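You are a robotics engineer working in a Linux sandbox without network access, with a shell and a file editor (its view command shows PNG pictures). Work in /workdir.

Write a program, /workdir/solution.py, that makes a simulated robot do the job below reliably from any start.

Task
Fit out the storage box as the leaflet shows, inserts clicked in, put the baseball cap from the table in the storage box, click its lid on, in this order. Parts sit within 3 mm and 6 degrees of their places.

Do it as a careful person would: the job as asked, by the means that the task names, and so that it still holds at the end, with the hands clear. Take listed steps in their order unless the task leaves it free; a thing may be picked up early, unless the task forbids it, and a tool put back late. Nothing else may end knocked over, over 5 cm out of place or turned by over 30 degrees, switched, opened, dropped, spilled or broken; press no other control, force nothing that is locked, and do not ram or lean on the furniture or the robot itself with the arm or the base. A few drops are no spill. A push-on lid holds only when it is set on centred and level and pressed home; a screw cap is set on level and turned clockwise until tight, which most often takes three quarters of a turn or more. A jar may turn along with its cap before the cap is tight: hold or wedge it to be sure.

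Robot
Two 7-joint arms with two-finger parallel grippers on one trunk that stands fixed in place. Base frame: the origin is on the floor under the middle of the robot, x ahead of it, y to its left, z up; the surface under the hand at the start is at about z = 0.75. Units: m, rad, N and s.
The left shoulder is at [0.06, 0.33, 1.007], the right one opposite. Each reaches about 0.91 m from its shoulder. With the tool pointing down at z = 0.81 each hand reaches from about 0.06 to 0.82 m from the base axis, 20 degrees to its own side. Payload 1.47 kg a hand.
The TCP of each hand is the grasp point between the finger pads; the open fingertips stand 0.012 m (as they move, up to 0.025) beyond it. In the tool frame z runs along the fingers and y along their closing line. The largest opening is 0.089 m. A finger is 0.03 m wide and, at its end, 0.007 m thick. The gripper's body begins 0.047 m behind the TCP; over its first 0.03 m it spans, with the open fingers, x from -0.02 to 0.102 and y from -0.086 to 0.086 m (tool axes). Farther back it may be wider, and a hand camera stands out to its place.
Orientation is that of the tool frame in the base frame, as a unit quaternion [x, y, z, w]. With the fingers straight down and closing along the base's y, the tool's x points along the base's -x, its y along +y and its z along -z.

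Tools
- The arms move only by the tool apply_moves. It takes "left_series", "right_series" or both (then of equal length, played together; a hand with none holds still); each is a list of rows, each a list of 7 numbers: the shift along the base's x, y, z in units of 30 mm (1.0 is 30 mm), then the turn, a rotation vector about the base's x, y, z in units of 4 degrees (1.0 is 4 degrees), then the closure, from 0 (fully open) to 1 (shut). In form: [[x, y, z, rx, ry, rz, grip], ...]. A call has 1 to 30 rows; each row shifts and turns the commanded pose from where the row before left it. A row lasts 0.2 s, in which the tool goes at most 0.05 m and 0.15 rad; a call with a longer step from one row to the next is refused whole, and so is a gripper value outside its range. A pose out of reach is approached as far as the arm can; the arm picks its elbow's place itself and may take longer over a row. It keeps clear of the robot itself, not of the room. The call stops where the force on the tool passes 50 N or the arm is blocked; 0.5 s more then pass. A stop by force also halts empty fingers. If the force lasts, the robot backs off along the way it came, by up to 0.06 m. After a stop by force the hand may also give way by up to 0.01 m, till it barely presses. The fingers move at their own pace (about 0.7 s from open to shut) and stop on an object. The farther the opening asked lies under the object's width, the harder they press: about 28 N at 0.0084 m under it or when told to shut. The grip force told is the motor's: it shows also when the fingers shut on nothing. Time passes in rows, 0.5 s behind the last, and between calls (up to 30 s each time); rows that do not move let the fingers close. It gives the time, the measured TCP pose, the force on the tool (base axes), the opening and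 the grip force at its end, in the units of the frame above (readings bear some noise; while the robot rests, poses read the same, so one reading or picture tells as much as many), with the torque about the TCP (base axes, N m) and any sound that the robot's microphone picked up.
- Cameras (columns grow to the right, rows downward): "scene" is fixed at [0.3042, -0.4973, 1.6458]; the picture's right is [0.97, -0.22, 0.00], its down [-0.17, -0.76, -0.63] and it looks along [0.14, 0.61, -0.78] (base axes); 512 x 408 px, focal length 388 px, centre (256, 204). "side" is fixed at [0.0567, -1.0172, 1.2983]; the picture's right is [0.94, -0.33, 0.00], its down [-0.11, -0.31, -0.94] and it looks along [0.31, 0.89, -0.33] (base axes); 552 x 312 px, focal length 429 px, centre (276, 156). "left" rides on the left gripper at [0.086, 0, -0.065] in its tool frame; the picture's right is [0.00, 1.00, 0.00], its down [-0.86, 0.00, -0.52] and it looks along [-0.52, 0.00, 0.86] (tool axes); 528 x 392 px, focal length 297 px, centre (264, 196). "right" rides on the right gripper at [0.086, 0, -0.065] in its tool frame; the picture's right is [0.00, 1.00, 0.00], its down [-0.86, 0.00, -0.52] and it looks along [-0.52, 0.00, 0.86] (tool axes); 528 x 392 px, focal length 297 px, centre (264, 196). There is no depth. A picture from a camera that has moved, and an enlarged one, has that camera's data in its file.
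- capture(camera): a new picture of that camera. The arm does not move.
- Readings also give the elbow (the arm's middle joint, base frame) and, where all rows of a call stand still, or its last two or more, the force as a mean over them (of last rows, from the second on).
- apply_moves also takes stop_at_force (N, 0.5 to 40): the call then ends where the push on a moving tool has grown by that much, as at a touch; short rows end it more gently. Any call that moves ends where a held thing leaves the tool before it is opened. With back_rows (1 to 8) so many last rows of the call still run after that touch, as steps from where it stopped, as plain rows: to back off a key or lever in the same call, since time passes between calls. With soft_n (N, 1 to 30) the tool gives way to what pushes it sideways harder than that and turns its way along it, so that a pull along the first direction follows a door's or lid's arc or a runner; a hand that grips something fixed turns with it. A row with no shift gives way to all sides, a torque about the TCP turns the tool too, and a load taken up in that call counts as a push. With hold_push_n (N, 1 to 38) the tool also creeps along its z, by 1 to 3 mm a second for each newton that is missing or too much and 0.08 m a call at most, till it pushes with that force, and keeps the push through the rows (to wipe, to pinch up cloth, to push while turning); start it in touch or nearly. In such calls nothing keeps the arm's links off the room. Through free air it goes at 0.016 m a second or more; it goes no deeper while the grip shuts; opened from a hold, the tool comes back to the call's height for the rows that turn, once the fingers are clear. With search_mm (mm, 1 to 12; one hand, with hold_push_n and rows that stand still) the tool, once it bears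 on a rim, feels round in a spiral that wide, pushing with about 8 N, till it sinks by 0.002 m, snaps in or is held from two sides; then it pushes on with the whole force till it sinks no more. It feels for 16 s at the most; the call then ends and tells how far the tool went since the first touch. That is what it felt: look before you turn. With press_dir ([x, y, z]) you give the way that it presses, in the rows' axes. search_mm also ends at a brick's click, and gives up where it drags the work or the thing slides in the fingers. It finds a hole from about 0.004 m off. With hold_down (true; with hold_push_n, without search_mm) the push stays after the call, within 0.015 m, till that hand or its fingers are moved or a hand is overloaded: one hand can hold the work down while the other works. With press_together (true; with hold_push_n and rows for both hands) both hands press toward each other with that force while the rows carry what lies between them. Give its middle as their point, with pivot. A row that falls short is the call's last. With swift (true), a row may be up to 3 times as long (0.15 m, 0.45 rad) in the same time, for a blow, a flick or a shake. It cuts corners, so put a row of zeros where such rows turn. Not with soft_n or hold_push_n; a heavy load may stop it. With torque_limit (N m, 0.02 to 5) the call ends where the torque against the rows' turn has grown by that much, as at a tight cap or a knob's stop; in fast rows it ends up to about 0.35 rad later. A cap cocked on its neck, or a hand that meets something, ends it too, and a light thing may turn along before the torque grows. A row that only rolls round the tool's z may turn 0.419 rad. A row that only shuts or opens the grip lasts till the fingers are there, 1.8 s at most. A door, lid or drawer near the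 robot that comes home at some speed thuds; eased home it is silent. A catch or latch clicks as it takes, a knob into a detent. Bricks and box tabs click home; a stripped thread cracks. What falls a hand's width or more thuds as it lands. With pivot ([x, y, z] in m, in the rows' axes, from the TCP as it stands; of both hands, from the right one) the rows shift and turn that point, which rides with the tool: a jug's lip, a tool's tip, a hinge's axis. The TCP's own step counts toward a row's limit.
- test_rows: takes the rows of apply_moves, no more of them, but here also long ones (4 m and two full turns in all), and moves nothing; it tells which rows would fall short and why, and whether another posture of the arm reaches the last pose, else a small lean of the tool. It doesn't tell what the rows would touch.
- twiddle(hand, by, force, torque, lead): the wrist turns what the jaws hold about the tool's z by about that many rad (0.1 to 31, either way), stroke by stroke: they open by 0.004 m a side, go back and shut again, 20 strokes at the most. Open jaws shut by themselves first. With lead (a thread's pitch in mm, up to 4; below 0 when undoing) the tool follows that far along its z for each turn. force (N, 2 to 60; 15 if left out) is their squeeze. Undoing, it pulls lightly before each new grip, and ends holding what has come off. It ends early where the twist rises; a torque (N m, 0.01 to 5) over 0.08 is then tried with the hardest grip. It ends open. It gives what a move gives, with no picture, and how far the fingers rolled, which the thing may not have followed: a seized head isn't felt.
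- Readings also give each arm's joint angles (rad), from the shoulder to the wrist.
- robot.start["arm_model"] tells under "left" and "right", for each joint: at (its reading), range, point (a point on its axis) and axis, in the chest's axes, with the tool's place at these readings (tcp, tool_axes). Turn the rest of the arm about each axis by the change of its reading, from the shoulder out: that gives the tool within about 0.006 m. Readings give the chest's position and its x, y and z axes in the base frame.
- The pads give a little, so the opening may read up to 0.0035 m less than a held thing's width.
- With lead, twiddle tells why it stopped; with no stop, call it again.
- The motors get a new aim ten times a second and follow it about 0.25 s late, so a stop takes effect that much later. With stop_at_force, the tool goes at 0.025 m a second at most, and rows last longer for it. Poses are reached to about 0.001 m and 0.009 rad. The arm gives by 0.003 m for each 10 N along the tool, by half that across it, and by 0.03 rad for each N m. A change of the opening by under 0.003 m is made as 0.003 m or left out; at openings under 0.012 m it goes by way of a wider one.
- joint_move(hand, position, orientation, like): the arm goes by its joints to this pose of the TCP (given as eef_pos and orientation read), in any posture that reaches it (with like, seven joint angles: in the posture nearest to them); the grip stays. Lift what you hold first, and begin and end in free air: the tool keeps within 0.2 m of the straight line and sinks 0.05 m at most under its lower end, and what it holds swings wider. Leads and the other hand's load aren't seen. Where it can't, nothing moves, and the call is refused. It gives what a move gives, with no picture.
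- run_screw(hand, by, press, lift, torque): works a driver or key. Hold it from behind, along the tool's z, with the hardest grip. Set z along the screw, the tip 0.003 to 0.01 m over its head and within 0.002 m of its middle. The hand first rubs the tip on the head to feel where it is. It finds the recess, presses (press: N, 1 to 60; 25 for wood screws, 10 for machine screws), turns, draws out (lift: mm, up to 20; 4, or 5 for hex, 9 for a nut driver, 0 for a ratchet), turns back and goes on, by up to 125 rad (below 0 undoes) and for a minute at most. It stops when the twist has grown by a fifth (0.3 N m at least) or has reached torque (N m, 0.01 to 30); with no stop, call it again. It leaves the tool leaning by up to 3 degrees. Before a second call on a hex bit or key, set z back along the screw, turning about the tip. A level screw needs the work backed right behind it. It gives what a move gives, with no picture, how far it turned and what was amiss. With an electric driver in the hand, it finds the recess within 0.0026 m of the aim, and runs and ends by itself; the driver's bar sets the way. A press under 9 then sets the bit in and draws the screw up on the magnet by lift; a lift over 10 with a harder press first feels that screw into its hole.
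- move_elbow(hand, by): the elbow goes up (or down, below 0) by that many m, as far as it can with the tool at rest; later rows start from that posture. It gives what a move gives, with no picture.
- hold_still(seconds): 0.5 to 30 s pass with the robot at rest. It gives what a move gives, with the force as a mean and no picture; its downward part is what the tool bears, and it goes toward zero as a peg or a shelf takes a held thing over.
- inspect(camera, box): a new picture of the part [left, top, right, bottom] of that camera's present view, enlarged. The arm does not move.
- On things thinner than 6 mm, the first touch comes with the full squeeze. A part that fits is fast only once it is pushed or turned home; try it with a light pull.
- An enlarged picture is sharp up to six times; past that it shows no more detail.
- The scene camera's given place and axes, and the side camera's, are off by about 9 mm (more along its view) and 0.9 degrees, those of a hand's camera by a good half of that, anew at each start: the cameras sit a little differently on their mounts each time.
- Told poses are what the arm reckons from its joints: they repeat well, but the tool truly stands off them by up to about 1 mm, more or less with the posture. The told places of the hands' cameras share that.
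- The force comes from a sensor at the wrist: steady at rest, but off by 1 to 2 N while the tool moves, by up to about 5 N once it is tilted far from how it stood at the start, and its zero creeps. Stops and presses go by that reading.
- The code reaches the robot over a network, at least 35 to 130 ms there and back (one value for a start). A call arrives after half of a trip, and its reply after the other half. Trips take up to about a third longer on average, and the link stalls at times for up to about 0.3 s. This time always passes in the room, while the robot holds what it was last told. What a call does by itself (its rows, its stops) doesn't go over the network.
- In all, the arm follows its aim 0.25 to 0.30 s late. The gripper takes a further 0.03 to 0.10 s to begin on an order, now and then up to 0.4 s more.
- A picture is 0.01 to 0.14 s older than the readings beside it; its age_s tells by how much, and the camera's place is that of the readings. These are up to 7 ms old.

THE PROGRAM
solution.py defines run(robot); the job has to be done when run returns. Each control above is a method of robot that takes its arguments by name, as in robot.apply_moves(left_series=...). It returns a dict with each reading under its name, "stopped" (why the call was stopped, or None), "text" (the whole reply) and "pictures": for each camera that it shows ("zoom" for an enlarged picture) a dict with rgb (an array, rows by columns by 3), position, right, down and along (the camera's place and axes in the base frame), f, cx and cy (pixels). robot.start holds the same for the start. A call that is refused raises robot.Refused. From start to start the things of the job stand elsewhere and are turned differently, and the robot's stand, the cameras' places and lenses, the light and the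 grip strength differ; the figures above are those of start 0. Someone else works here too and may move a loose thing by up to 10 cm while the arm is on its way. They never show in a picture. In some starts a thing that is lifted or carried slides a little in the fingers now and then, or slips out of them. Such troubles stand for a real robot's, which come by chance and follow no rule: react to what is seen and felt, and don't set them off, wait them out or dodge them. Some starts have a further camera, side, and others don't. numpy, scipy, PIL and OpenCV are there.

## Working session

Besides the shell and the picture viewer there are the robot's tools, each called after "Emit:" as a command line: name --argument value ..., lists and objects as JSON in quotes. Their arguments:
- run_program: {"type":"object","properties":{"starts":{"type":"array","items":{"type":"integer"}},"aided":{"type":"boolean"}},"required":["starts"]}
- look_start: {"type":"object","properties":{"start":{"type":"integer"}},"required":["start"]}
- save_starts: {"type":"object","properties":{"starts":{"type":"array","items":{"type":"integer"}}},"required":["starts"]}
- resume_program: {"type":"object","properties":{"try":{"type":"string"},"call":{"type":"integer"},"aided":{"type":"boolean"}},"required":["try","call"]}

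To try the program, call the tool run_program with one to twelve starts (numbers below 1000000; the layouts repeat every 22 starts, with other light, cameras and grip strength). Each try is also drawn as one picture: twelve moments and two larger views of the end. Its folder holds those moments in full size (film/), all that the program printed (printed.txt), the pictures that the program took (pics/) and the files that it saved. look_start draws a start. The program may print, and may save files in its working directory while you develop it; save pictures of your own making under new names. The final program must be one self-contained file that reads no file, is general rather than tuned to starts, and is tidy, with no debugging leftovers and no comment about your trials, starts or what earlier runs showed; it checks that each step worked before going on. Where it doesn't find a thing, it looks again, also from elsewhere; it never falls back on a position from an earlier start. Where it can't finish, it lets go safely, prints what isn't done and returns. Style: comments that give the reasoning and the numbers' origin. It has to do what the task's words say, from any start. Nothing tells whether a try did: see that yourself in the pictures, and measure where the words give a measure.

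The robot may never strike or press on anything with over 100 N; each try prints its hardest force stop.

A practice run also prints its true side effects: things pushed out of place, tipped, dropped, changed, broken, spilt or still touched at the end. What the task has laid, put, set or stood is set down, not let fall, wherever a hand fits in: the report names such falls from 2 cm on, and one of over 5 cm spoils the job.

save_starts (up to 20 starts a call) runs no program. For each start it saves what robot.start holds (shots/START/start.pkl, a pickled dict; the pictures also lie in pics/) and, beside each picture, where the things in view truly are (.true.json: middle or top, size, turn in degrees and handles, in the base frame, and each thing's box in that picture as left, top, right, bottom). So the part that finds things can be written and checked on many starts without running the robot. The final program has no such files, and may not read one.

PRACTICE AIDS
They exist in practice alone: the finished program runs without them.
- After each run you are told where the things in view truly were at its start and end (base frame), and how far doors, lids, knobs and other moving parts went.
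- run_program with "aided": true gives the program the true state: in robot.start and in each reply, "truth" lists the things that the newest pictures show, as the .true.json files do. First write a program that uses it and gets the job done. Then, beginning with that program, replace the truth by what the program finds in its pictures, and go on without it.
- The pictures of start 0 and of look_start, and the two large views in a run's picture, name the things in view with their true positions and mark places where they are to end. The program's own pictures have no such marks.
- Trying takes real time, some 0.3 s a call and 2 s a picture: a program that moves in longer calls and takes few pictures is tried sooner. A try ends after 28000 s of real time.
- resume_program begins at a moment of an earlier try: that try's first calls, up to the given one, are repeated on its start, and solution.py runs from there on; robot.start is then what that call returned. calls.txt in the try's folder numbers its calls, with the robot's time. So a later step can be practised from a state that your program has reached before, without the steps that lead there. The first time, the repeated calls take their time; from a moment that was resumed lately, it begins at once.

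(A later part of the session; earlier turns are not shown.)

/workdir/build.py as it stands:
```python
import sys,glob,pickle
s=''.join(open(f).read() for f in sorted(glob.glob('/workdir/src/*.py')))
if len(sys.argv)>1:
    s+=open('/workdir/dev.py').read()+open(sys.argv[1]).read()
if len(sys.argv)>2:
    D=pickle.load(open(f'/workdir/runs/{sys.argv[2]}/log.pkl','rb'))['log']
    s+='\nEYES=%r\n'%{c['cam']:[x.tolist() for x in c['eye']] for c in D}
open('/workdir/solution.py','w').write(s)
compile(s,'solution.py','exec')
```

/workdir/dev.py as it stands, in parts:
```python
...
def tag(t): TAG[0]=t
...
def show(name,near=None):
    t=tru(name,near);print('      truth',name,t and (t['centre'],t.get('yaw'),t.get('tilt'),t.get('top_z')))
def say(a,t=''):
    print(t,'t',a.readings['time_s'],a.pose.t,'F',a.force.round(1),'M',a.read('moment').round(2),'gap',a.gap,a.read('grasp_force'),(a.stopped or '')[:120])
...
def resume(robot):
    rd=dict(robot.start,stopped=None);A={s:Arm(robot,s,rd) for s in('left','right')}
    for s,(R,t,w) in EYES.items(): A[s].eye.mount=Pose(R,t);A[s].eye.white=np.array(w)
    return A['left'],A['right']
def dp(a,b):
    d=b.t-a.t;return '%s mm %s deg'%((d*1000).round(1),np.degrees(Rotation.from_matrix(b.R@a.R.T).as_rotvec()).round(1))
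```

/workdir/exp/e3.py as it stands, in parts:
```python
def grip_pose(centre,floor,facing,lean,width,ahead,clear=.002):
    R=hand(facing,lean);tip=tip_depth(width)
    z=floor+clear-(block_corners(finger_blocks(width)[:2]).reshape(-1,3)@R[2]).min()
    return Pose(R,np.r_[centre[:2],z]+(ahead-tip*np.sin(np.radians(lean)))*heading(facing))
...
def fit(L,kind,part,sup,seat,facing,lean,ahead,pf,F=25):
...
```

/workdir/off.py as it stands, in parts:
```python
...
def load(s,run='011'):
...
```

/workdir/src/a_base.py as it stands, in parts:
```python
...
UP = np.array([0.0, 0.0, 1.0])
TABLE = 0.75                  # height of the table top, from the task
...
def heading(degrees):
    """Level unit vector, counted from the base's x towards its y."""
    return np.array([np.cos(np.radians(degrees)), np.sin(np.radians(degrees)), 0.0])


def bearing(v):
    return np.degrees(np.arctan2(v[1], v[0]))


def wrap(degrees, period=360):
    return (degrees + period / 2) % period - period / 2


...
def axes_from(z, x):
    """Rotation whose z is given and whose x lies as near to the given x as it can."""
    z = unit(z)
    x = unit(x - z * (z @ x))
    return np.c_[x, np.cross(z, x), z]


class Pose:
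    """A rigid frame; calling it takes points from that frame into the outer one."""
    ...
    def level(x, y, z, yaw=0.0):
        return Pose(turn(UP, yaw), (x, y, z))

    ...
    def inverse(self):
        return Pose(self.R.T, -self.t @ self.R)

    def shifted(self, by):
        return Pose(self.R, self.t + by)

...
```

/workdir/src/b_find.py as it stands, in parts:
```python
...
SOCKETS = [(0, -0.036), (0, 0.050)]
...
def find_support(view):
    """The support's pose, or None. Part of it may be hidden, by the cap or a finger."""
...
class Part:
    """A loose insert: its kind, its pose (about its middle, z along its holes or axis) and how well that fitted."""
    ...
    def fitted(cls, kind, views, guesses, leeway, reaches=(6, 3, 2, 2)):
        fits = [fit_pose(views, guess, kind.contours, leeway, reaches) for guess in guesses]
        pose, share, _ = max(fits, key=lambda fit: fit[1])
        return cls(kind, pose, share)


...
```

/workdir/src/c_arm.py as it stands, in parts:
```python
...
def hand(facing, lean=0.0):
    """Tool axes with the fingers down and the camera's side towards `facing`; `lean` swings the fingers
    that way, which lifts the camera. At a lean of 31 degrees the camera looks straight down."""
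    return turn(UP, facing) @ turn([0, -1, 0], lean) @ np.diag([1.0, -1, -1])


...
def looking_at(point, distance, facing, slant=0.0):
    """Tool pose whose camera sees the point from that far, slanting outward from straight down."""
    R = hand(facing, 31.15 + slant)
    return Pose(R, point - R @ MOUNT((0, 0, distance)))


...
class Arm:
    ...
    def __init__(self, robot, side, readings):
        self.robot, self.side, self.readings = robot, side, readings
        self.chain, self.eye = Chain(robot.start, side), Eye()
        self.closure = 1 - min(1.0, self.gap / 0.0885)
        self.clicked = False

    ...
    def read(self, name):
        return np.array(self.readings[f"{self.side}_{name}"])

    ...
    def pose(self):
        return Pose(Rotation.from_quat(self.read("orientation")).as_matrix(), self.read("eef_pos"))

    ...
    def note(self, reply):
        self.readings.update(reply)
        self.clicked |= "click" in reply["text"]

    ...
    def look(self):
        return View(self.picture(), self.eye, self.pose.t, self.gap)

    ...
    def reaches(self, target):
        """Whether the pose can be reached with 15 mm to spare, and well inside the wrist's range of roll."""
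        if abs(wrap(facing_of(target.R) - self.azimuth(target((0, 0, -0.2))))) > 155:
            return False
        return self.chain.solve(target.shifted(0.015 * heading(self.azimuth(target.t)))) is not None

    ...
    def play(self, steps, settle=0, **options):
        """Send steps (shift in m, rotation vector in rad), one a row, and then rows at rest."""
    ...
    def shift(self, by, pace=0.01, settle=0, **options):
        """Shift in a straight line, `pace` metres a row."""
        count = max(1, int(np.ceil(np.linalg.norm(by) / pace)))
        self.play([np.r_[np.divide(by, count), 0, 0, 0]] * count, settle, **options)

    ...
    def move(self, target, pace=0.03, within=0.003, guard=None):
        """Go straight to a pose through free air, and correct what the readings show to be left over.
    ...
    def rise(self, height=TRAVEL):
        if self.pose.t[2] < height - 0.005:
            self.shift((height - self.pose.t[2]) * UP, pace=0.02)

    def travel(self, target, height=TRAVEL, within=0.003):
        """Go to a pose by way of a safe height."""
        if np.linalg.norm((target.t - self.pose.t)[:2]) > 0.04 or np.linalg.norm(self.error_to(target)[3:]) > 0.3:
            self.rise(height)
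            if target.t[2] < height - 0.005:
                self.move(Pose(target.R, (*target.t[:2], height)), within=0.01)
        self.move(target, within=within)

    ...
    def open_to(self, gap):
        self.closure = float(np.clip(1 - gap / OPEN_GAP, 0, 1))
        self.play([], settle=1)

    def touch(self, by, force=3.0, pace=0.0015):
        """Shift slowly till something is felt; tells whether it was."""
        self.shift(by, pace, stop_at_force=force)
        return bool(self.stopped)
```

```bash
cd /workdir; cat exp/e1.py; echo ------; cat exp/e2.py; echo -----; cat exp/e3.py; ls runs; cat runs/016_start0/printed.txt | cut -c1-220
```

```text
def experiment(robot):
    L,R,V=setup(robot)
    box=find_clear(V['left'][0],BOX_LINES,TABLE);print('box',box.t,box.yaw);show('storage box')
    parts=[p for K in(Rest,Ring,Capsule) for p in find_parts(K,V['right'][1])]
    for p in parts: print(p.kind.name,p.pose.t,p.share)
    L.travel(looking_at(np.array([.55,.4,TABLE]),.45,0))
    for K in(Rest,Ring,Capsule):
        p=[p for p in parts if p.kind is K][0];tag(K.name)
        az=R.azimuth(p.pose.t)
        for df,sl,d in((0,0,.2),(0,-35,.19),(90,-40,.19),(-90,-40,.19)):
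            T=looking_at(p.pose.t,d,az+df,sl)
            print(df,R.reaches(T))
            if R.reaches(T):
                R.travel(T,TABLE+.08);R.picture();zoom(R,p.pose.t,200 if K is Rest else 100)
    R.travel(looking_at(np.array([.45,-.45,TABLE]),.45,0))
    s=find_support(V['right'][1]);print('sup',s.t,s.yaw)
    L.travel(looking_at(s.t,.36,L.azimuth(s.t)));tag('sup');v=L.look();s=find_support(v);print('sup',s.t,s.yaw);show('crown support')
    cands=[]
    for side in(1,-1):
        for f in(90,-90):
            T=Pose(hand(s.yaw+f),s((side*RIB_X,.04,.041)));print(side,f,L.reaches(T))
            if L.reaches(T) and L.reaches(Pose(hand(box.yaw+f),box((side*RIB_X,.04,.1)))): cands.append((side,f,T))
    side,f,T=cands[0]
    L.open_to(.04);L.travel(T.shifted(.05*UP));v=L.look()
    s,sh,n=fit_pose([v],s,support_contours,[.005,.005,.003,2,2,2],(8,3,2));print('sup',s.t,s.yaw,s.tilt,sh,n)
    T=Pose(hand(s.yaw+f),s((side*RIB_X,.04,.041)));L.move(T,.01,.001);L.open_to(0);say(L,'grip')
    held=L.pose.inverse()*s
    L.shift(.025*UP,.005);L.shift([-.08,0,0],.01);say(L,'out');L.rise(TRAVEL+.02);tag('held');v=L.look();show('baseball cap')
    goal=box*Pose(None,(0,0,BOX_FLOOR));L.travel((goal*held.inverse()).shifted(.13*UP));v=L.look()
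    p,sh,n=fit_pose([v],L.pose*held,support_contours,[.005,.005,.005,3,3,3],(10,5,2,2));h2=L.pose.inverse()*p
    d=held.inverse()*h2;print('in hand',d.t,np.degrees(Rotation.from_matrix(d.R).as_rotvec()),sh,n);show('crown support');print(p.t,p.yaw,p.tilt)
    T=goal*h2.inverse();L.move(T.shifted(.012*UP),.01,.0005);print(L.touch(-.02*UP,2));say(L,'down')
    L.open_to(.011);L.shift(.06*UP,.01);L.rise();L.open_to(1)
    L.travel(looking_at(box.t,.40,0));tag('placed');v=L.look();show('crown support');show('storage box')
    s=find_support(v);print(s.t,s.yaw)
    b,sh,n=fit_pose([v],box,line_contours(BOX_LINES[1:]),[.005,.005,.001,0,0,2],(4,2,2));print(b.t,b.yaw,sh,n)
------
def grip_pose(centre,floor,facing,lean,width,ahead,clear=.002):
    R=hand(facing,lean);tip=tip_depth(width)
    z=floor+clear-(block_corners(finger_blocks(width)[:2]).reshape(-1,3)@R[2]).min()
    return Pose(R,np.r_[centre[:2],z]+(ahead-tip*np.sin(np.radians(lean)))*heading(facing))
def press(a,F,step=.002):
    p0=a.pose;f0=a.force;tot=np.zeros(6);a.clicked=False
    for k in range(25):
        e=a.error_to(p0);f=a.force-f0
        if f[2]>F or a.clicked: break
        d=np.r_[e[:2],-step,e[3:]];tot+=d
        a.play([d]);print('  p',(tot[:3]*1000).round(1),(a.error_to(p0)[:3]*-1000).round(1),np.degrees(-a.error_to(p0)[3:]).round(1),(a.force-f0).round(1),a.stopped or '')
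        if a.stopped: break
    return tot
def fit(L,kind,part,sup,seat,facing,lean,ahead,pf,F=25):
    L.open_to(kind.width+.022);floor=part.pose.t[2]-kind.height/2
    L.travel(grip_pose(part.pose.t,floor,pf,lean,kind.width,ahead).shifted(.05*UP));tag('pre');v=L.look()
    part=Part.fitted(kind,[v],[part.pose],[.005,.005,.005,8,8,8],(10,5,2,2));print(kind.name,part.pose.t,part.pose.tilt,part.share);show(kind.name,part.pose.t)
    if kind is Rest: pf=pf+wrap(part.pose.yaw-pf,180)
    T=grip_pose(part.pose.t,.758,pf,lean,kind.width,ahead);L.move(T.shifted(.02*UP),within=.001);L.move(T,.004,.001)
    L.open_to(kind.width-SQUEEZE);say(L,'grip');held=L.pose.inverse()*Pose.level(*part.pose.t[:2],.758+kind.height/2,pf)
    L.rise();tag('held');v=L.look()
    goal=lambda:sup*Pose.level(*seat,PLATE+kind.height/2,facing)
    for hgt in(.09,.024):
        L.travel((goal()*held.inverse()).shifted(hgt*UP),within=.001);tag('over');v=L.look()
        p=Part.fitted(kind,[v],[L.pose*held],[.003,.001,.003,.5,4,.5],(6,3,2,2));print(' inhand',dp(L.pose*held,p.pose),p.share);held=L.pose.inverse()*p.pose
        s,sh,n=fit_pose([v],sup,support_contours,[.003,.003,.002,.2,.2,1],(6,3,2,2));print(' sup',s.t,s.yaw,sh,n);sup=Pose.level(*s.t,s.yaw)
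    T=goal()*held.inverse();L.move(T.shifted(.018*UP),.004,.0003)
    L.touch(-.022*UP,2,.001);say(L,'touch');print('  vs goal',dp(T,L.pose))
    tot=press(L,F);L.play([-tot/2]*2);say(L,'back');print('  vs goal',dp(T,L.pose))
    tag('in');L.look();show(kind.name,goal().t)
    L.shift(.004*UP,.001);say(L,'pull');L.shift(-.004*UP,.002)
    L.open_to(kind.width+.005);L.shift(.04*UP,.005);L.rise();L.open_to(1)
    L.travel(looking_at(sup.t,.3,0));tag('done');L.look();show(kind.name,goal().t);show('crown support');show('storage box')
    return sup
def experiment(robot):
    L,R=resume(robot)
    sup=find_support(L.look());print(sup.t,sup.yaw)
    sup=fit(L,Rest,Part(Rest,Pose.level(.39,-.218,.768,0)),sup,REST_SEAT,0,15,0,0)
    sup=fit(L,Ring,Part(Ring,Pose.level(.386,-.114,.766,0)),sup,RING_PEGS[0],90,25,.004,-20)
-----
def grip_pose(centre,floor,facing,lean,width,ahead,clear=.002):
    R=hand(facing,lean);tip=tip_depth(width)
    z=floor+clear-(block_corners(finger_blocks(width)[:2]).reshape(-1,3)@R[2]).min()
    return Pose(R,np.r_[centre[:2],z]+(ahead-tip*np.sin(np.radians(lean)))*heading(facing))
def press(a,F,step=.003):
    p0=a.pose;f0=a.force;tot=np.zeros(6);a.clicked=False
    for k in range(25):
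        e=a.error_to(p0);f=a.force-f0
        if f[2]>F or a.clicked: break
        d=np.r_[e[:2],-step,e[3:]];tot+=d
        a.play([d]);print('  p',(tot[:3]*1000).round(1),(a.error_to(p0)[:3]*-1000).round(1),np.degrees(-a.error_to(p0)[3:]).round(1),(a.force-f0).round(1),a.stopped or '')
        if a.stopped: break
    return tot
def fit(L,kind,part,sup,seat,facing,lean,ahead,pf,F=25):
    L.open_to(kind.width+.022);floor=part.pose.t[2]-kind.height/2
    L.travel(grip_pose(part.pose.t,floor,pf,lean,kind.width,ahead).shifted(.05*UP));tag('pre');v=L.look()
    part=Part.fitted(kind,[v],[part.pose],[.005,.005,.005,8,8,8],(10,5,2,2));print(kind.name,part.pose.t,part.pose.tilt,part.share);show(kind.name,part.pose.t)
    if kind is Rest: pf=pf+wrap(part.pose.yaw-pf,180)
    T=grip_pose(part.pose.t,floor,pf,lean,kind.width,ahead,.002 if kind is not Capsule else .013);L.move(T.shifted(.02*UP),within=.001);L.move(T,.004,.001)
    L.open_to(kind.width-SQUEEZE);say(L,'grip');held=L.pose.inverse()*Pose.level(*part.pose.t[:2],floor+kind.height/2,pf)
    L.rise();tag('held');v=L.look();t=tru(kind.name,L.pose.t+.01*heading(pf));print('held',held.t,t and L.pose.inverse()(t['centre']))
    goal=lambda:sup*Pose.level(*seat,PLATE+kind.height/2,facing)
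    for hgt in(.09,.024):
        L.travel((goal()*held.inverse()).shifted(hgt*UP),within=.001);tag('over');v=L.look()
        p=Part.fitted(kind,[v],[L.pose*held],[.003,.001,.003,.5,4,.5],(6,3,2,2));print(' inhand',dp(L.pose*held,p.pose),p.share);held=L.pose.inverse()*p.pose
        s,sh,n=fit_pose([v],sup,support_contours,[.003,.003,.002,.2,.2,1],(6,3,2,2));print(' sup',s.t,s.yaw,sh,n);sup=Pose.level(*s.t,s.yaw)
    T=goal()*held.inverse();L.move(T.shifted(.018*UP),.004,.0003)
    L.touch(-.022*UP,2,.001);say(L,'touch');print('  vs goal',dp(T,L.pose))
    tot=press(L,F);L.play([-tot/2]*2);say(L,'back');print('  vs goal',dp(T,L.pose))
    tag('in');L.look();show(kind.name,goal().t)
    L.shift(.004*UP,.001);say(L,'pull');L.shift(-.004*UP,.002)
    L.open_to(kind.width+.005);L.shift(.04*UP,.005);L.rise();L.open_to(1)
    L.travel(looking_at(sup.t,.3,0));tag('done');L.look();show(kind.name,goal().t);show('crown support');show('storage box')
    return sup
def experiment(robot):
    L,R=resume(robot);L.play([],1)
    sup=find_support(L.look());print(sup.t,sup.yaw)
    sup=fit(L,Ring,Part(Ring,Pose.level(.386,-.114,.766,0)),sup,RING_PEGS[0],90,25,.004,-20,30)
    c=Part(Capsule,Pose(axes_from(heading(5),UP),[.552,-.114,.768]))
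    L.open_to(.04);L.travel(looking_at(c.pose.t,.2,0));tag('c');v=L.look()
    c=Part.fitted(Capsule,[v],[c.pose],[.005,.005,.005,8,8,8],(10,5,2,2));print(c.pose.t,c.pose.R[:,2],c.share);show(c.kind.name,c.pose.t)
    f=wrap(bearing(c.pose.R[:,2]),180)
    T=grip_pose(c.pose.t,.758,f,-25,.02,.003);L.travel(T.shifted(.04*UP));L.look();L.move(T,.004,.001);L.open_to(.01);say(L,'grip')
    held=L.pose.inverse()*Pose(axes_from(-heading(f),UP),[*c.pose.t[:2],.768]);print(held.t,held.R[:,2])
    L.rise(.85);L.look()
    for f2 in(-60,-90,-30,0,-120):
        R2=hand(f2,65);T=Pose(R2,np.array([.47,.03,.758+.015])-R2@held.t)
        print(f2,L.reaches(T))
        if L.reaches(T): break
    print((T*held).R[:,2])
    L.move(T.shifted(.06*UP));L.look();L.move(T.shifted(.004*UP),.01,.001);L.touch(-.008*UP,2,.001);say(L,'stand');print(dp(T,L.pose));L.open_to(.04);L.look();L.shift(.06*UP);L.look();show(c.kind.name,T(held.t))
    sup=fit(L,Capsule,Part(Capsule,Pose.level(.47,.03,.773,0)),sup,SOCKETS[0],90,25,.004,-20,30)
003_start0
004_start0
005_start0
006_start0
007_start11
007_start12
007_start13
007_start15
007_start19
008_start0
009_start11
010_start11
011_start0
011_start1
011_start10
011_start14
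011_start2
011_start3
011_start4
011_start5
011_start6
011_start7
011_start9
012_start0
013_start0
014_start0
015_start0
016_start0
[0.6527 0.4006 0.7518] -89.32240155437633
cedar ring [ 0.3874 -0.1141  0.7664] 1.3698322313396318 0.9558823529411765
      truth cedar ring ([0.386, -0.114, 0.766], -89.0, 0, None)
grip t 180.2 [ 0.3812 -0.1114  0.7877] F [ 0.4 -1.1  1.7] M [-0.03  0.03  0.03] gap 0.0364 24.0 
held [-0.0031  0.0004  0.0225] [-0.0038  0.0004  0.0222]
 inhand [0.2 0.3 0.8] mm [ 0.2 -0.5  0.1] deg 0.6875
 sup [0.6525 0.4008 0.7533] -89.3756973029048 0.819672131147541 100
 inhand [ 0.1 -0.1  0.3] mm [-0.2 -0.1  0. ] deg 0.6458333333333334
 sup [0.6526 0.4007 0.7534] -89.38200627480802 0.941747572815534 97
touch t 199.1 [0.6533 0.4014 0.7864] F [-0.2 -0.1  0.7] M [-0.01 -0.02  0.02] gap 0.0364 23.8 stopped in row 20 (left hand): the force on the tool changed by as much as was asked; the commanded pose now lies on the
  vs goal [-0.5  0.5  2.3] mm [0.4 0.4 0.3] deg
  p [ 0.  0. -3.] [ 0.3  0.1 -0.3] [-0.1 -0.2 -0. ] [-1.5 -0.3  4.1] 
  p [-0.3 -0.1 -6. ] [ 1.   0.3 -0.8] [ 0.  -0.5 -0. ] [-1.9 -0.3  8.3] 
   >> 201.7 ['heard: snap']
  p [-1.3 -0.4 -9. ] [ 0.4  0.1 -1.8] [-0.3 -0.1  0.2] [-2.4 -0.7  9.9] 
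  p [ -1.7  -0.5 -12. ] [ 0.4  0.2 -1.8] [-0.2 -0.2 -0.2] [-4.4 -1.3 15.7] 
  p [ -2.1  -0.7 -15. ] [ 0.6  0.1 -1.9] [ 0.  -0.2 -0.1] [-3.6 -0.6 19.3] 
  p [ -2.7  -0.8 -18. ] [ 0.6  0.1 -1.9] [ 0.2 -0.3 -0.2] [-5.8 -0.9 23.2] 
  p [ -3.3  -0.9 -21. ] [ 0.8  0.1 -2. ] [ 0.  -0.1 -0.1] [-6.4 -2.  27.2] 
  p [ -4.1  -1.  -24. ] [ 0.9  0.2 -2.1] [-0.  -0.1  0.2] [-7.2 -2.4 32. ] 
back t 207.2 [0.6529 0.4006 0.785 ] F [-0.1  0.2 -1.5] M [-0.03 -0.02  0.  ] gap 0.036 24.2 
  vs goal [-0.9 -0.3  0.9] mm [0.2 0.2 0. ] deg
      truth cedar ring ([0.659, 0.401, 0.764], -71.0, 0, None)
pull t 208.8 [0.6531 0.4012 0.7894] F [-0.2  0.1 -1.6] M [-0.01 -0.04  0.01] gap 0.036 23.4 
      truth cedar ring ([0.659, 0.401, 0.763], -71.0, 0, None)
      truth crown support ([0.651, 0.401, 0.774], -90.0, 0, None)
      truth storage box ([0.652, 0.399, 0.8], -90.0, 0, None)
[ 0.553  -0.1144  0.7686] [ 0.9876  0.1567 -0.0059] 0.9791666666666666
      truth drying capsule ([0.552, -0.114, 0.768], 95.0, 91, None)
   >> 228.2 ['left hand out of reach, approached as far as the arm can: row 8 (row 8: the arm is stretched; short by 0.005 m and 0.087 rad)']
   >> 229.1 ['left hand out of reach, approached as far as the arm can: row 1 (row 1: the arm is stretched; short by 0.005 m and 0.087 rad)']
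   >> 229.9 ['left hand out of reach, approached as far as the arm can: row 1 (row 1: the arm is stretched; short by 0.005 m and 0.087 rad)']
   >> 230.8 ['left hand out of reach, approached as far as the arm can: row 1 (row 1: the arm is stretched; short by 0.006 m and 0.087 rad)']
try: experiment(robot)
         ~~~~~~~~~~^^^^^^^
  File "solution.py", line 865, in experiment
    T=grip_pose(c.pose.t,.758,f,-25,.02,.003);L.travel(T.shifted(.04*UP));L.look();L.move(T,.004,.001);L.open_to(.01);say(L,'grip')
                                              ~~~~~~~~^^^^^^^^^^^^^^^^^^^
  File "solution.py", line 752, in travel
    self.move(Pose(target.R, (*target.t[:2], height)), within=0.01)
    ~~~~~~~~~^^^^^^^^^^^^^^^^^^^^^^^^^^^^^^^^^^^^^^^^^^^^^^^^^^^^^^
  File "solution.py", line 741, in move
    raise Trouble(f"the {self.side} hand stopped {left / MM:.0f} mm short ({self.stopped or 'out of reach'})")
<run_path>.Trouble: the left hand stopped 22 mm short (out of reach)
```

View /workdir/start0/pics/000_scene.png

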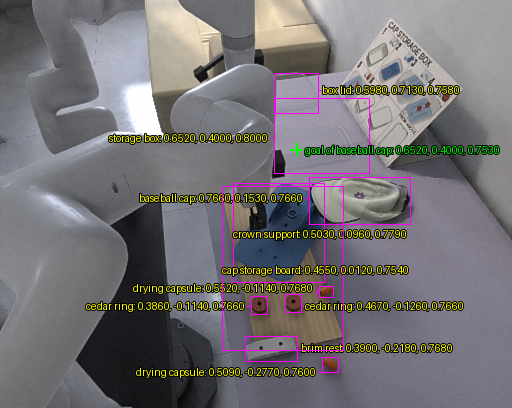

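```bash
cd /workdir; ls v pics | head -100; ls runs/003_start0/pics runs/004_start0/pics | head -60; cat runs/016_start0/calls.txt | tail -130 | cut -c1-150 | awk 'NR%3==0'
```

```text
pics:

v:
a.png
b.png
box.png
lid.png
runs/003_start0/pics:
000_left.json
000_left.png
000_right.json
000_right.png
000_scene.json
000_scene.png
000_side.json
000_side.png
002_left.json
002_left.png
003_zoom.json
003_zoom.png
004_zoom.json
004_zoom.png
005_zoom.json
005_zoom.png
006_zoom.json
006_zoom.png
008_left.json
008_left.png

runs/004_start0/pics:
000_left.json
000_left.png
000_right.json
000_right.png
000_scene.json
000_scene.png
000_side.json
000_side.png
003_left.json
003_left.png
004_zoom.json
004_zoom.png
005_zoom.json
005_zoom.png
006_zoom.json
006_zoom.png
007_zoom.json
007_zoom.png
008_zoom.json
008_zoom.png
009_zoom.json
009_zoom.png
010_zoom.json
010_zoom.png
011_zoom.json
011_zoom.png
016_right.json
016_right.png
017_zoom.json
017_zoom.png
018_zoom.json
018_zoom.png
019_zoom.json
019_zoom.png
023_right.json
023_right.png
024_zoom.json
36 52.9 s apply_moves
39 56.6 s apply_moves
42 62.6 s apply_moves
45 64.0 s apply_moves
48 71.4 s capture
51 78.1 s apply_moves
54 81.1 s apply_moves
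57 85.1 s apply_moves
60 89.2 s capture
63 95.9 s apply_moves
66 99.0 s apply_moves
69 104.9 s apply_moves
72 109.8 s apply_moves
75 111.5 s apply_moves
78 118.4 s capture
81 122.6 s apply_moves
84 125.9 s apply_moves
87 133.4 s apply_moves
90 136.3 s apply_moves
93 138.7 s apply_moves
96 145.4 s apply_moves
99 148.0 s apply_moves
102 150.5 s apply_moves
105 153.0 s apply_moves
108 155.6 s apply_moves
111 160.0 s apply_moves
114 166.7 s apply_moves
117 167.7 s capture
120 175.5 s apply_moves
123 178.9 s apply_moves
126 182.3 s capture
129 188.6 s capture
132 191.5 s apply_moves
135 194.6 s apply_moves
138 200.8 s apply_moves
141 203.6 s apply_moves
144 206.2 s apply_moves
147 208.8 s apply_moves
150 213.1 s apply_moves
153 217.4 s apply_moves
156 223.2 s apply_moves
159 225.8 s apply_moves
162 229.9 s apply_moves
```

```bash
cd /workdir; python3 -c "
import json
for s in (0,5,7):
    d=json.load(open(f'shots/{s}/pics/000_scene.true.json'))
    print(s, type(d))
    for t in (d if isinstance(d,list) else d.get('things',d)): print('  ',t)
" | cut -c1-330
```

```text
0 <class 'dict'>
   {'name': 'storage box', 'centre': [0.652, 0.4, 0.8], 'size': [0.224, 0.358, 0.1], 'yaw': -90.0, 'tilt': 0, 'foot_top_z': [0.75, 0.85], 'box': [274, 98, 369, 173]}
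   {'name': 'crown support', 'centre': [0.503, 0.096, 0.779], 'size': [0.176, 0.308, 0.042], 'yaw': -41.0, 'tilt': 0, 'foot_top_z': [0.758, 0.8], 'box': [233, 183, 324, 282]}
   {'name': 'brim rest', 'centre': [0.39, -0.218, 0.768], 'size': [0.11, 0.032, 0.02], 'yaw': 0.0, 'tilt': 0, 'foot_top_z': [0.758, 0.778], 'box': [245, 336, 297, 361]}
   {'name': 'cedar ring', 'centre': [0.386, -0.114, 0.766], 'size': [0.038, 0.036, 0.016], 'yaw': -89.0, 'tilt': 0, 'foot_top_z': [0.758, 0.774], 'box': [251, 296, 267, 314]}
   {'name': 'drying capsule', 'centre': [0.552, -0.114, 0.768], 'size': [0.02, 0.02, 0.03], 'yaw': 98.0, 'tilt': 90, 'foot_top_z': [0.756, 0.779], 'box': [319, 286, 333, 297]}
   {'name': 'cedar ring', 'centre': [0.467, -0.126, 0.766], 'size': [0.038, 0.036, 0.016], 'yaw': -17.0, 'tilt': 0, 'foot_top_z': [0.758, 0.774], 'box': [285, 294, 301, 312]}
   {'name': 'drying capsule', 'centre': [0.509, -0.277, 0.76], 'size': [0.02, 0.02, 0.03], 'yaw': 45.0, 'tilt': 90, 'foot_top_z': [0.749, 0.772], 'box': [322, 357, 338, 372]}
   {'name': 'baseball cap', 'centre': [0.766, 0.153, 0.766], 'corners': [[0.879, 0.173, 0.761], [0.63, 0.236, 0.754], [0.614, 0.106, 0.764], [0.853, 0.08, 0.771]], 'top_z': 0.789, 'own_corners': [[0.63, 0.236, 0.754], [0.63, 0.09, 0.758], [0.843, 0.073, 0.77], [0.841, 0.204, 0.754]], 'lies_open': 0.72, 'box': [309, 177, 410, 224
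   {'name': 'storage box', 'top': [0.652, 0.4, 0.753], 'size': [0.176, 0.3], 'yaw': -90.0}
   {'name': 'box lid', 'centre': [0.598, 0.713, 0.758], 'size': [0.233, 0.367, 0.015], 'yaw': -92.0, 'tilt': 0, 'foot_top_z': [0.75, 0.765], 'box': [275, 73, 318, 113]}
   {'name': 'cap storage board', 'centre': [0.455, 0.012, 0.754], 'size': [0.48, 0.2, 0.008], 'yaw': -89.0, 'tilt': 0, 'foot_top_z': [0.75, 0.758], 'box': [222, 186, 343, 350]}
5 <class 'dict'>
   {'name': 'storage box', 'centre': [0.62, 0.198, 0.8], 'size': [0.224, 0.358, 0.1], 'yaw': -91.0, 'tilt': 0, 'foot_top_z': [0.75, 0.85], 'box': [186, 173, 317, 251]}
   {'name': 'crown support', 'centre': [0.512, -0.113, 0.779], 'size': [0.176, 0.308, 0.042], 'yaw': -127.0, 'tilt': 0, 'foot_top_z': [0.758, 0.8], 'box': [245, 130, 337, 187]}
   {'name': 'brim rest', 'centre': [0.402, -0.42, 0.768], 'size': [0.11, 0.032, 0.02], 'yaw': -59.0, 'tilt': 0, 'foot_top_z': [0.758, 0.778], 'box': [306, 97, 329, 114]}
   {'name': 'cedar ring', 'centre': [0.359, -0.323, 0.766], 'size': [0.038, 0.036, 0.016], 'yaw': -91.0, 'tilt': 0, 'foot_top_z': [0.758, 0.774], 'box': [325, 115, 336, 124]}
   {'name': 'drying capsule', 'centre': [0.484, -0.359, 0.768], 'size': [0.02, 0.02, 0.03], 'yaw': 168.0, 'tilt': 90, 'foot_top_z': [0.756, 0.779], 'box': [293, 109, 300, 117]}
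   {'name': 'cedar ring', 'centre': [0.429, -0.325, 0.766], 'size': [0.038, 0.036, 0.016], 'yaw': -91.0, 'tilt': 0, 'foot_top_z': [0.758, 0.774], 'box': [306, 114, 317, 124]}
   {'name': 'drying capsule', 'centre': [0.518, -0.405, 0.768], 'size': [0.02, 0.02, 0.03], 'yaw': 160.0, 'tilt': 90, 'foot_top_z': [0.755, 0.781], 'box': [284, 102, 291, 110]}
   {'name': 'baseball cap', 'centre': [0.712, -0.056, 0.775], 'corners': [[0.825, -0.029, 0.757], [0.563, 0.009, 0.764], [0.569, -0.117, 0.805], [0.812, -0.116, 0.76]], 'top_z': 0.805, 'own_corners': [[0.571, 0.016, 0.76], [0.578, -0.124, 0.803], [0.79, -0.13, 0.76], [0.784, -0.001, 0.752]], 'lies_open': 0.71, 'box': [192, 143, 
   {'name': 'storage box', 'top': [0.62, 0.198, 0.753], 'size': [0.176, 0.3], 'yaw': -91.0}
   {'name': 'box lid', 'centre': [0.573, 0.513, 0.758], 'size': [0.233, 0.367, 0.015], 'yaw': -93.0, 'tilt': 0, 'foot_top_z': [0.75, 0.765], 'box': [188, 275, 340, 366]}
   {'name': 'cap storage board', 'centre': [0.431, -0.2, 0.754], 'size': [0.48, 0.2, 0.008], 'yaw': -91.0, 'tilt': 0, 'foot_top_z': [0.75, 0.758], 'box': [281, 103, 345, 191]}
7 <class 'dict'>
   {'name': 'storage box', 'centre': [0.619, 0.294, 0.8], 'size': [0.224, 0.358, 0.1], 'yaw': -88.0, 'tilt': 0, 'foot_top_z': [0.75, 0.85], 'box': [147, 140, 301, 239]}
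   {'name': 'crown support', 'centre': [0.54, 0.047, 0.78], 'size': [0.176, 0.308, 0.042], 'yaw': -96.0, 'tilt': 3, 'foot_top_z': [0.75, 0.81], 'box': [239, 135, 348, 188]}
   {'name': 'brim rest', 'centre': [0.432, -0.334, 0.768], 'size': [0.11, 0.032, 0.02], 'yaw': -156.0, 'tilt': 0, 'foot_top_z': [0.758, 0.778], 'box': [347, 101, 381, 112]}
   {'name': 'cedar ring', 'centre': [0.493, -0.253, 0.766], 'size': [0.038, 0.036, 0.016], 'yaw': 120.0, 'tilt': 0, 'foot_top_z': [0.758, 0.774], 'box': [333, 109, 345, 119]}
   {'name': 'drying capsule', 'centre': [0.549, -0.296, 0.768], 'size': [0.02, 0.02, 0.03], 'yaw': -64.0, 'tilt': 90, 'foot_top_z': [0.758, 0.778], 'box': [325, 101, 331, 107]}
   {'name': 'cedar ring', 'centre': [0.562, -0.112, 0.766], 'size': [0.038, 0.036, 0.016], 'yaw': -90.0, 'tilt': 0, 'foot_top_z': [0.758, 0.774], 'box': [296, 125, 309, 136]}
   {'name': 'drying capsule', 'centre': [0.382, -0.123, 0.768], 'size': [0.02, 0.02, 0.03], 'yaw': -44.0, 'tilt': 90, 'foot_top_z': [0.755, 0.781], 'box': [354, 137, 366, 145]}
   {'name': 'baseball cap', 'centre': [0.766, 0.047, 0.774], 'corners': [[0.859, 0.074, 0.778], [0.629, 0.127, 0.779], [0.626, -0.011, 0.788], [0.853, -0.025, 0.768]], 'top_z': 0.803, 'own_corners': [[0.629, 0.127, 0.779], [0.634, -0.018, 0.783], [0.843, -0.033, 0.765], [0.835, 0.097, 0.759]], 'lies_open': 0.68, 'box': [188, 121
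   {'name': 'storage box', 'top': [0.619, 0.294, 0.753], 'size': [0.176, 0.3], 'yaw': -88.0}
   {'name': 'box lid', 'centre': [0.556, 0.606, 0.758], 'size': [0.233, 0.367, 0.015], 'yaw': -90.0, 'tilt': 0, 'foot_top_z': [0.75, 0.765], 'box': [96, 240, 275, 354]}
   {'name': 'cap storage board', 'centre': [0.466, -0.094, 0.754], 'size': [0.48, 0.2, 0.008], 'yaw': -84.0, 'tilt': 0, 'foot_top_z': [0.75, 0.758], 'box': [275, 103, 376, 197]}
```

```bash
cd /workdir; cat mont.py; python3 mont.py v/a.png 2 1.3 runs/003_start0/pics/00[3-6]_zoom.png; ls runs/004_start0/pics/*.png | wc -l; python3 mont.py v/b.png 4 0.6 runs/004_start0/pics/0[0-3][0-9]_{zoom,left,right}.png 2>&1 | tail -1
```

```text
import sys
from PIL import Image, ImageDraw
def mont(files, out, cols=3, scale=1.0, labels=None):
    ims=[Image.open(f).convert('RGB') if isinstance(f,str) else Image.fromarray(f) for f in files]
    ims=[i.resize((int(i.width*scale),int(i.height*scale)),Image.LANCZOS) for i in ims]
    w=max(i.width for i in ims);h=max(i.height for i in ims)
    rows=(len(ims)+cols-1)//cols
    M=Image.new('RGB',(w*cols,h*rows))
    d=ImageDraw.Draw(M)
    for k,i in enumerate(ims):
        M.paste(i,((k%cols)*w,(k//cols)*h))
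        l=labels[k] if labels else (files[k][-28:] if isinstance(files[k],str) else str(k))
        d.text(((k%cols)*w+3,(k//cols)*h+3),l,fill=(255,255,0))
    M.save(out)
if __name__=='__main__':
    mont(sys.argv[4:],sys.argv[1],int(sys.argv[2]),float(sys.argv[3]))
22
```

View /workdir/v/a.png

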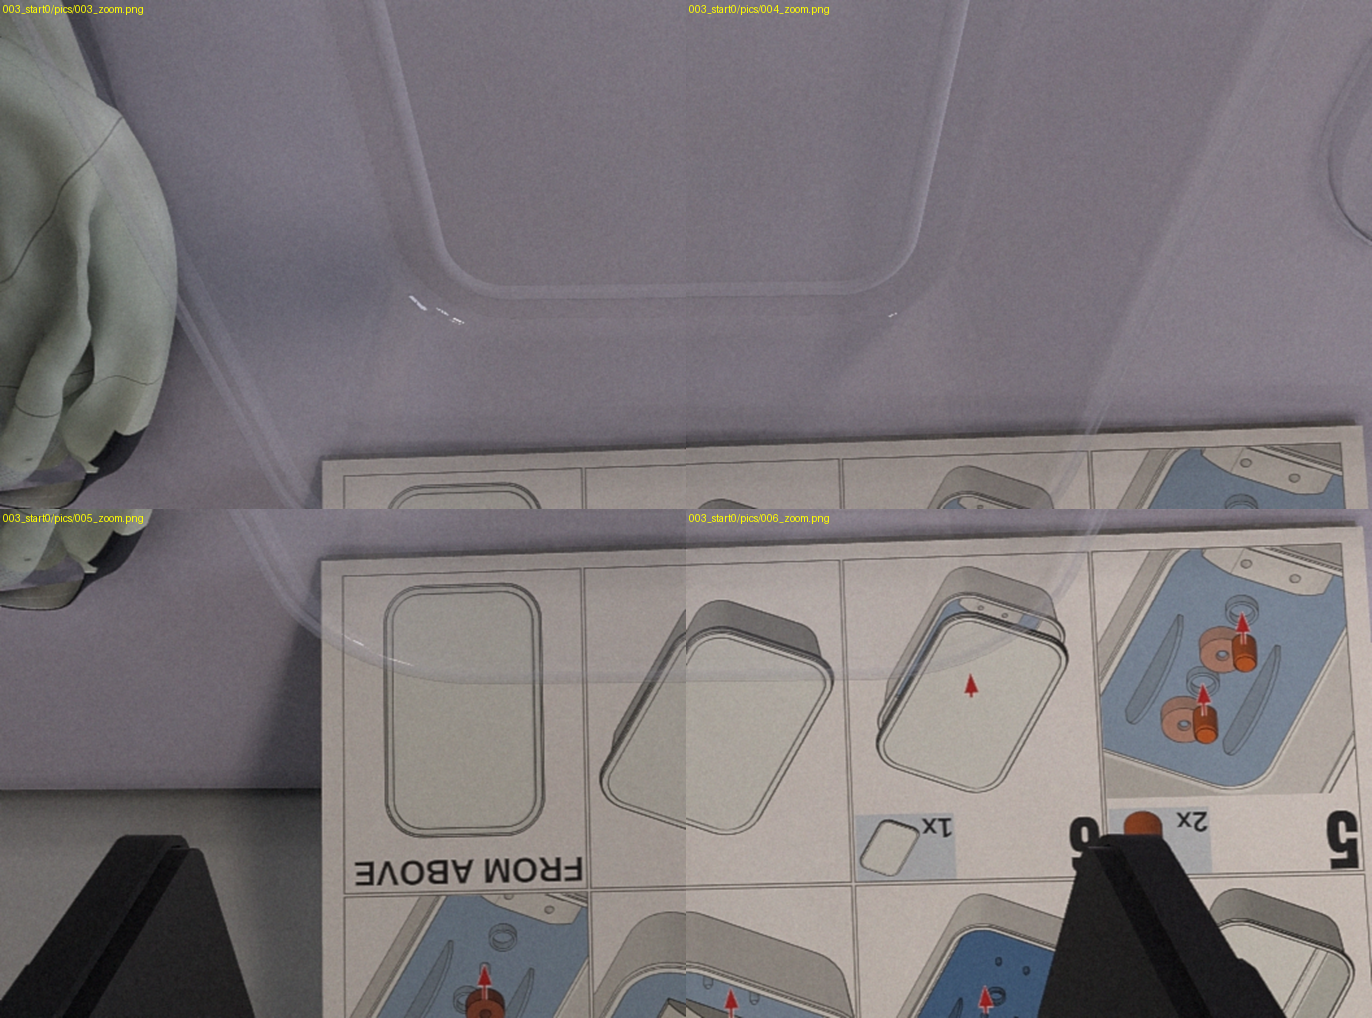

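View /workdir/v/b.png

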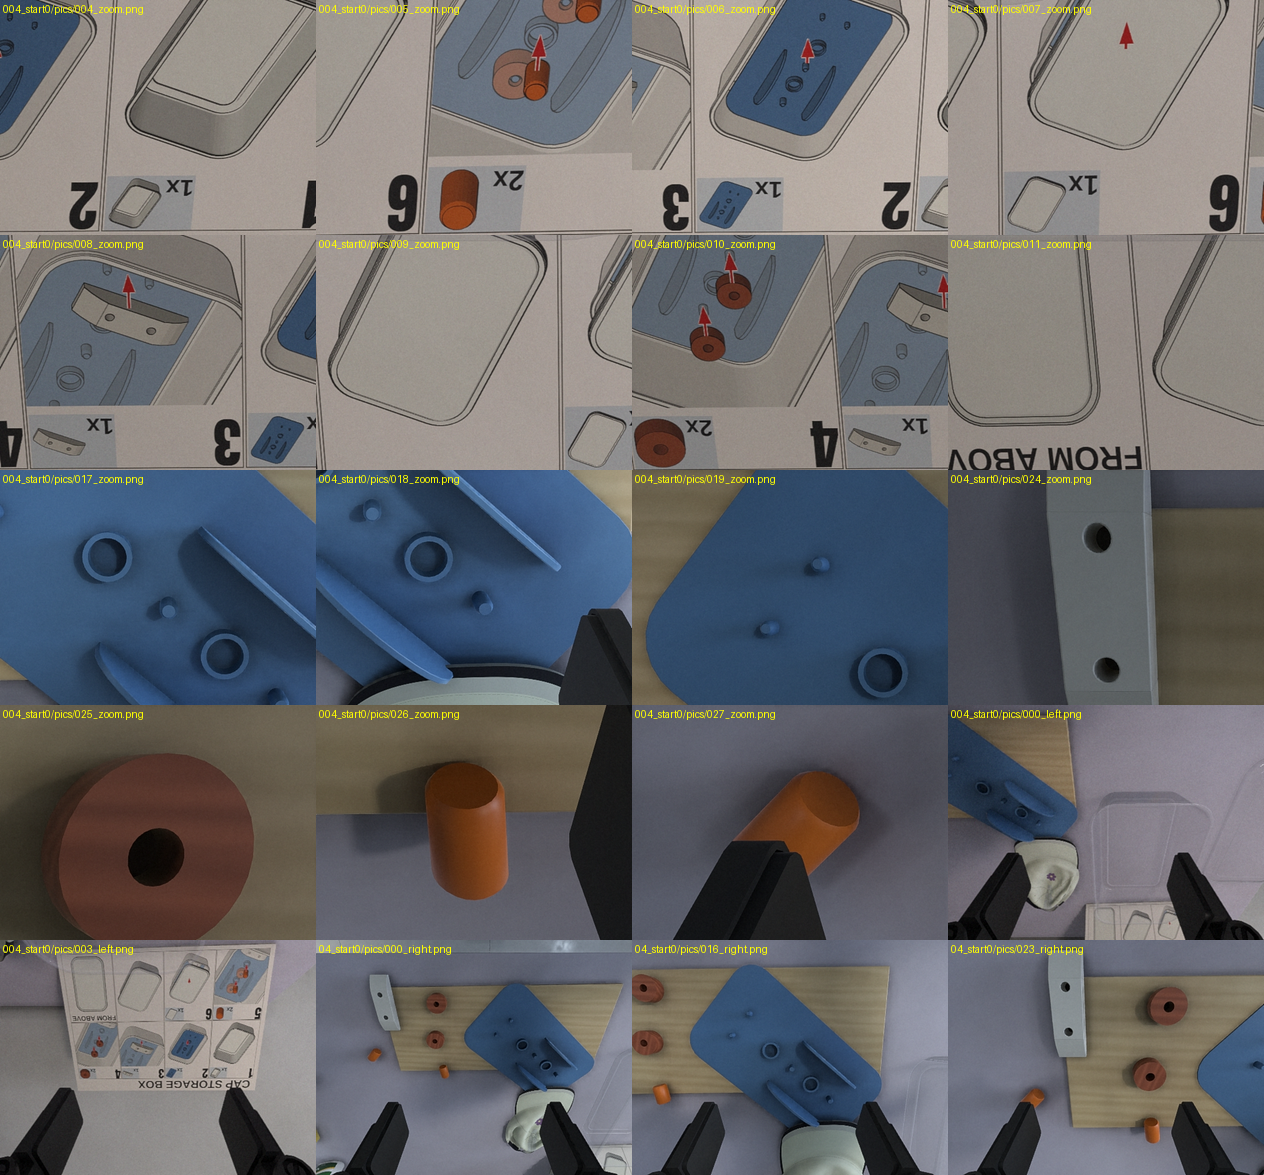

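```bash
cd /workdir; tail -18 runs/016_start0/calls.txt; sed -i 's/self.clicked |= "click" in reply\["text"\]/self.snapped |= "heard" in reply["text"] and ("snap" in reply["text"] or "click" in reply["text"])/; s/self.clicked = False/self.snapped = False/' src/c_arm.py
python3 - <<'E'
s=open('/workdir/exp/e3.py').read().replace('clicked','snapped')
s=s[:s.index('def experiment')]
s=s.replace("    L.shift(.004*UP,.001);say(L,'pull');L.shift(-.004*UP,.002)\n","")
s+='''
def experiment(robot):
    L,R=resume(robot);L.play([],1)
    sup=find_support(L.look());print(sup.t,sup.yaw)
    c=Part(Capsule,Pose(axes_from(heading(5),UP),[.552,-.114,.768]))
    R.open_to(.04);R.travel(looking_at(c.pose.t,.2,0));tag('c');v=R.look()
    c=Part.fitted(Capsule,[v],[c.pose],[.005,.005,.005,8,8,8],(10,5,2,2));print(c.pose.t,c.pose.R[:,2],c.share);show(c.kind.name,c.pose.t)
    f=wrap(bearing(c.pose.R[:,2]),180)
    T=grip_pose(c.pose.t,.758,f,-25,.02,.003);print(R.reaches(T));R.travel(T.shifted(.04*UP));R.look();R.move(T,.004,.001);R.open_to(.01);say(R,'grip')
    held=R.pose.inverse()*Pose(axes_from(-heading(f),UP),[*c.pose.t[:2],.768]);print(held.t,held.R[:,2])
    R.rise(.85);v=R.look()
    p=Part.fitted(Capsule,[v],[R.pose*held],[.003,.001,.003,4,4,4],(6,3,2,2));print(' inhand',dp(R.pose*held,p.pose),p.share)
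    for f2 in(40,20,60,0,80):
        R2=hand(f2,65);T=Pose(R2,np.array([.47,.03,.758+.015])-R2@held.t)
        print(f2,R.reaches(T))
        if R.reaches(T): break
    print((T*held).R[:,2])
    R.move(T.shifted(.06*UP));R.look();R.move(T.shifted(.004*UP),.01,.001);R.touch(-.008*UP,2,.001);say(R,'stand');print(dp(T,R.pose));R.open_to(.04);R.look();R.shift(.06*UP);R.look();show(c.kind.name,T(held.t))
    R.travel(looking_at(np.array([.45,-.45,TABLE]),.45,0))
    sup=fit(L,Capsule,Part(Capsule,Pose.level(.47,.03,.773,0)),sup,SOCKETS[0],90,25,.004,-20,30)
'''
open('/workdir/exp/e4.py','w').write(s)
E
python3 build.py exp/e4.py 012_start0
```

```text
146 207.3 s capture
147 208.8 s apply_moves
148 209.9 s apply_moves
149 210.9 s apply_moves
150 213.1 s apply_moves
151 214.8 s apply_moves
152 216.1 s apply_moves
153 217.4 s apply_moves
154 217.5 s capture
155 218.7 s apply_moves
156 223.2 s apply_moves
157 224.4 s apply_moves
158 224.5 s capture
159 225.8 s apply_moves
160 228.2 s apply_moves
161 229.1 s apply_moves
162 229.9 s apply_moves
163 230.8 s apply_moves
```

Emit:
resume_program --try "016_start0" --call 153 --aided true

```text
start 0: the program ran to its end; ended at 301 s after 61 calls; force stops 0; side effects: none; picture: runs/017_start0/film.png
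truly, at the start (base frame, m): storage box middle [0.652, 0.4, 0.8], turned -90.0 degrees; crown support middle [0.503, 0.096, 0.779], turned -41.0 degrees; brim rest middle [0.39, -0.218, 0.768], turned 0.0 degrees; cedar ring middle [0.386, -0.114, 0.766], turned -89.0 degrees; drying capsule middle [0.552, -0.114, 0.768], turned 98.0 degrees; cedar ring middle [0.467, -0.126, 0.766], turned -17.0 degrees; drying capsule middle [0.509, -0.277, 0.76], turned 45.0 degrees; baseball cap middle [0.766, 0.153, 0.766], its own corners [[0.63, 0.236, 0.754], [0.63, 0.09, 0.758], [0.843, 0.073, 0.77], [0.841, 0.204, 0.754]], 72% lying open; storage box top [0.652, 0.4, 0.753], turned -90.0 degrees; box lid middle [0.598, 0.713, 0.758], turned -92.0 degrees; cap storage board middle [0.455, 0.012, 0.754], turned -89.0 degrees
truly, at the end (base frame, m): storage box middle [0.652, 0.399, 0.8], turned -90.0 degrees; crown support middle [0.651, 0.4, 0.774], turned -90.0 degrees; brim rest middle [0.553, 0.4, 0.765], turned -91.0 degrees; cedar ring middle [0.659, 0.4, 0.763], turned -72.0 degrees; drying capsule middle [0.615, 0.4, 0.77], turned -131.0 degrees; cedar ring middle [0.467, -0.126, 0.766], turned -17.0 degrees; drying capsule middle [0.509, -0.277, 0.76], turned 45.0 degrees; baseball cap middle [0.766, 0.153, 0.764], its own corners [[0.628, 0.235, 0.753], [0.631, 0.088, 0.753], [0.844, 0.074, 0.772], [0.84, 0.204, 0.753]], 73% lying open; storage box top [0.652, 0.399, 0.753], turned -90.0 degrees; box lid middle [0.598, 0.713, 0.758], turned -92.0 degrees; cap storage leaflet middle [0.968, 0.47, 0.883], turned -88.0 degrees; cap brush middle [0.609, -0.528, 0.766], turned -62.0 degrees
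[0.6524 0.4008 0.7524] -89.63390861629222
[ 0.5524 -0.1141  0.7673] [0.9884 0.1517 0.0103] 1.0
      truth drying capsule ([0.552, -0.114, 0.768], 95.0, 91, None)
True
grip t 235.6 [ 0.5654 -0.1122  0.7881] F [-0.3  0.1  0.1] M [ 0.   -0.02  0.01] gap 0.0196 25.0 
[-0.0035 -0.0002  0.0237] [-0.9088 -0.0071  0.4173]
 inhand [-0.3 -0.2  0.3] mm [-0.2 -0.9  0.1] deg 0.8571428571428571
40 True
[-0.0091  0.0016 -1.    ]
stand t 245.8 [0.4549 0.0169 0.7897] F [-0.2 -0.1  0.1] M [-0.04  0.01 -0.05] gap 0.0196 25.0 
[ 0.1 -0.1  3.5] mm [-0.   0.2 -0.2] deg
      truth drying capsule ([0.469, 0.031, 0.773], -151.0, 0, None)
drying capsule [0.4689 0.0311 0.7716] 0.8178507983211015 0.9791666666666666
      truth drying capsule ([0.469, 0.031, 0.773], -151.0, 0, None)
grip t 267.3 [0.4628 0.0334 0.799 ] F [-0.2  0.   0. ] M [ 0.   -0.02  0.02] gap 0.02 23.5 
held [-0.0051 -0.      0.0263] [-0.0052  0.0004  0.0257]
 inhand [ 0.2  0.  -0.1] mm [-0.   0.1 -0. ] deg 1.0
 sup [0.6518 0.4011 0.753 ] -89.66467583690238 0.9701492537313433 130
 inhand [ 0.5 -0.2  1. ] mm [ 0.2  0.8 -0. ] deg 0.8695652173913043
 sup [0.6517 0.4012 0.7535] -89.67900673017479 0.9026548672566371 102
touch t 285.4 [0.6089 0.4015 0.7972] F [0.  0.2 0. ] M [-0.01 -0.04  0.  ] gap 0.02 23.3 stopped in row 18 (left hand): the force on the tool changed by as much as was asked; the commanded pose now lies on the
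  vs goal [0.9 0.3 1.8] mm [-0.   0.3  0.2] deg
  p [ 0.  0. -3.] [-0.1  0.1 -0.1] [ 0.  -0.2  0. ] [-0.1 -0.3  4.3] 
  p [ 0.1 -0.1 -6. ] [ 0.8 -0.  -0.1] [ 0.1 -0.4  0.1] [-2.3 -0.4 10. ] 
  p [-0.7 -0.1 -9. ] [ 0.8 -0.1 -0.2] [ 0.1 -0.6 -0.3] [-2.7 -0.9 14.6] 
  p [ -1.5   0.  -12. ] [ 1.1 -0.  -0.2] [-0.1 -0.  -0. ] [-3.3 -1.6 20.3] 
  p [ -2.6   0.  -15. ] [ 1.1  0.2 -0.4] [-0.1 -0.4 -0. ] [-3.3 -2.2 24.2] 
   >> 290.5 ['heard: snap']
  p [ -3.7  -0.2 -18. ] [ 0.8 -0.1 -1.4] [ 0.2 -0.4  0.1] [-2.6 -2.  25.6] 
back t 292.3 [0.6081 0.401  0.7976] F [-0.2  0.  -1.8] M [-0.01  0.01  0.01] gap 0.02 23.6 
  vs goal [ 0.1 -0.2  2.2] mm [0.2 0.3 0.3] deg
      truth drying capsule ([0.615, 0.4, 0.772], -131.0, 0, None)
      truth drying capsule ([0.615, 0.4, 0.77], -131.0, 0, None)
      truth crown support ([0.651, 0.4, 0.774], -90.0, 0, None)
      truth storage box ([0.652, 0.399, 0.8], -90.0, 0, None)
```

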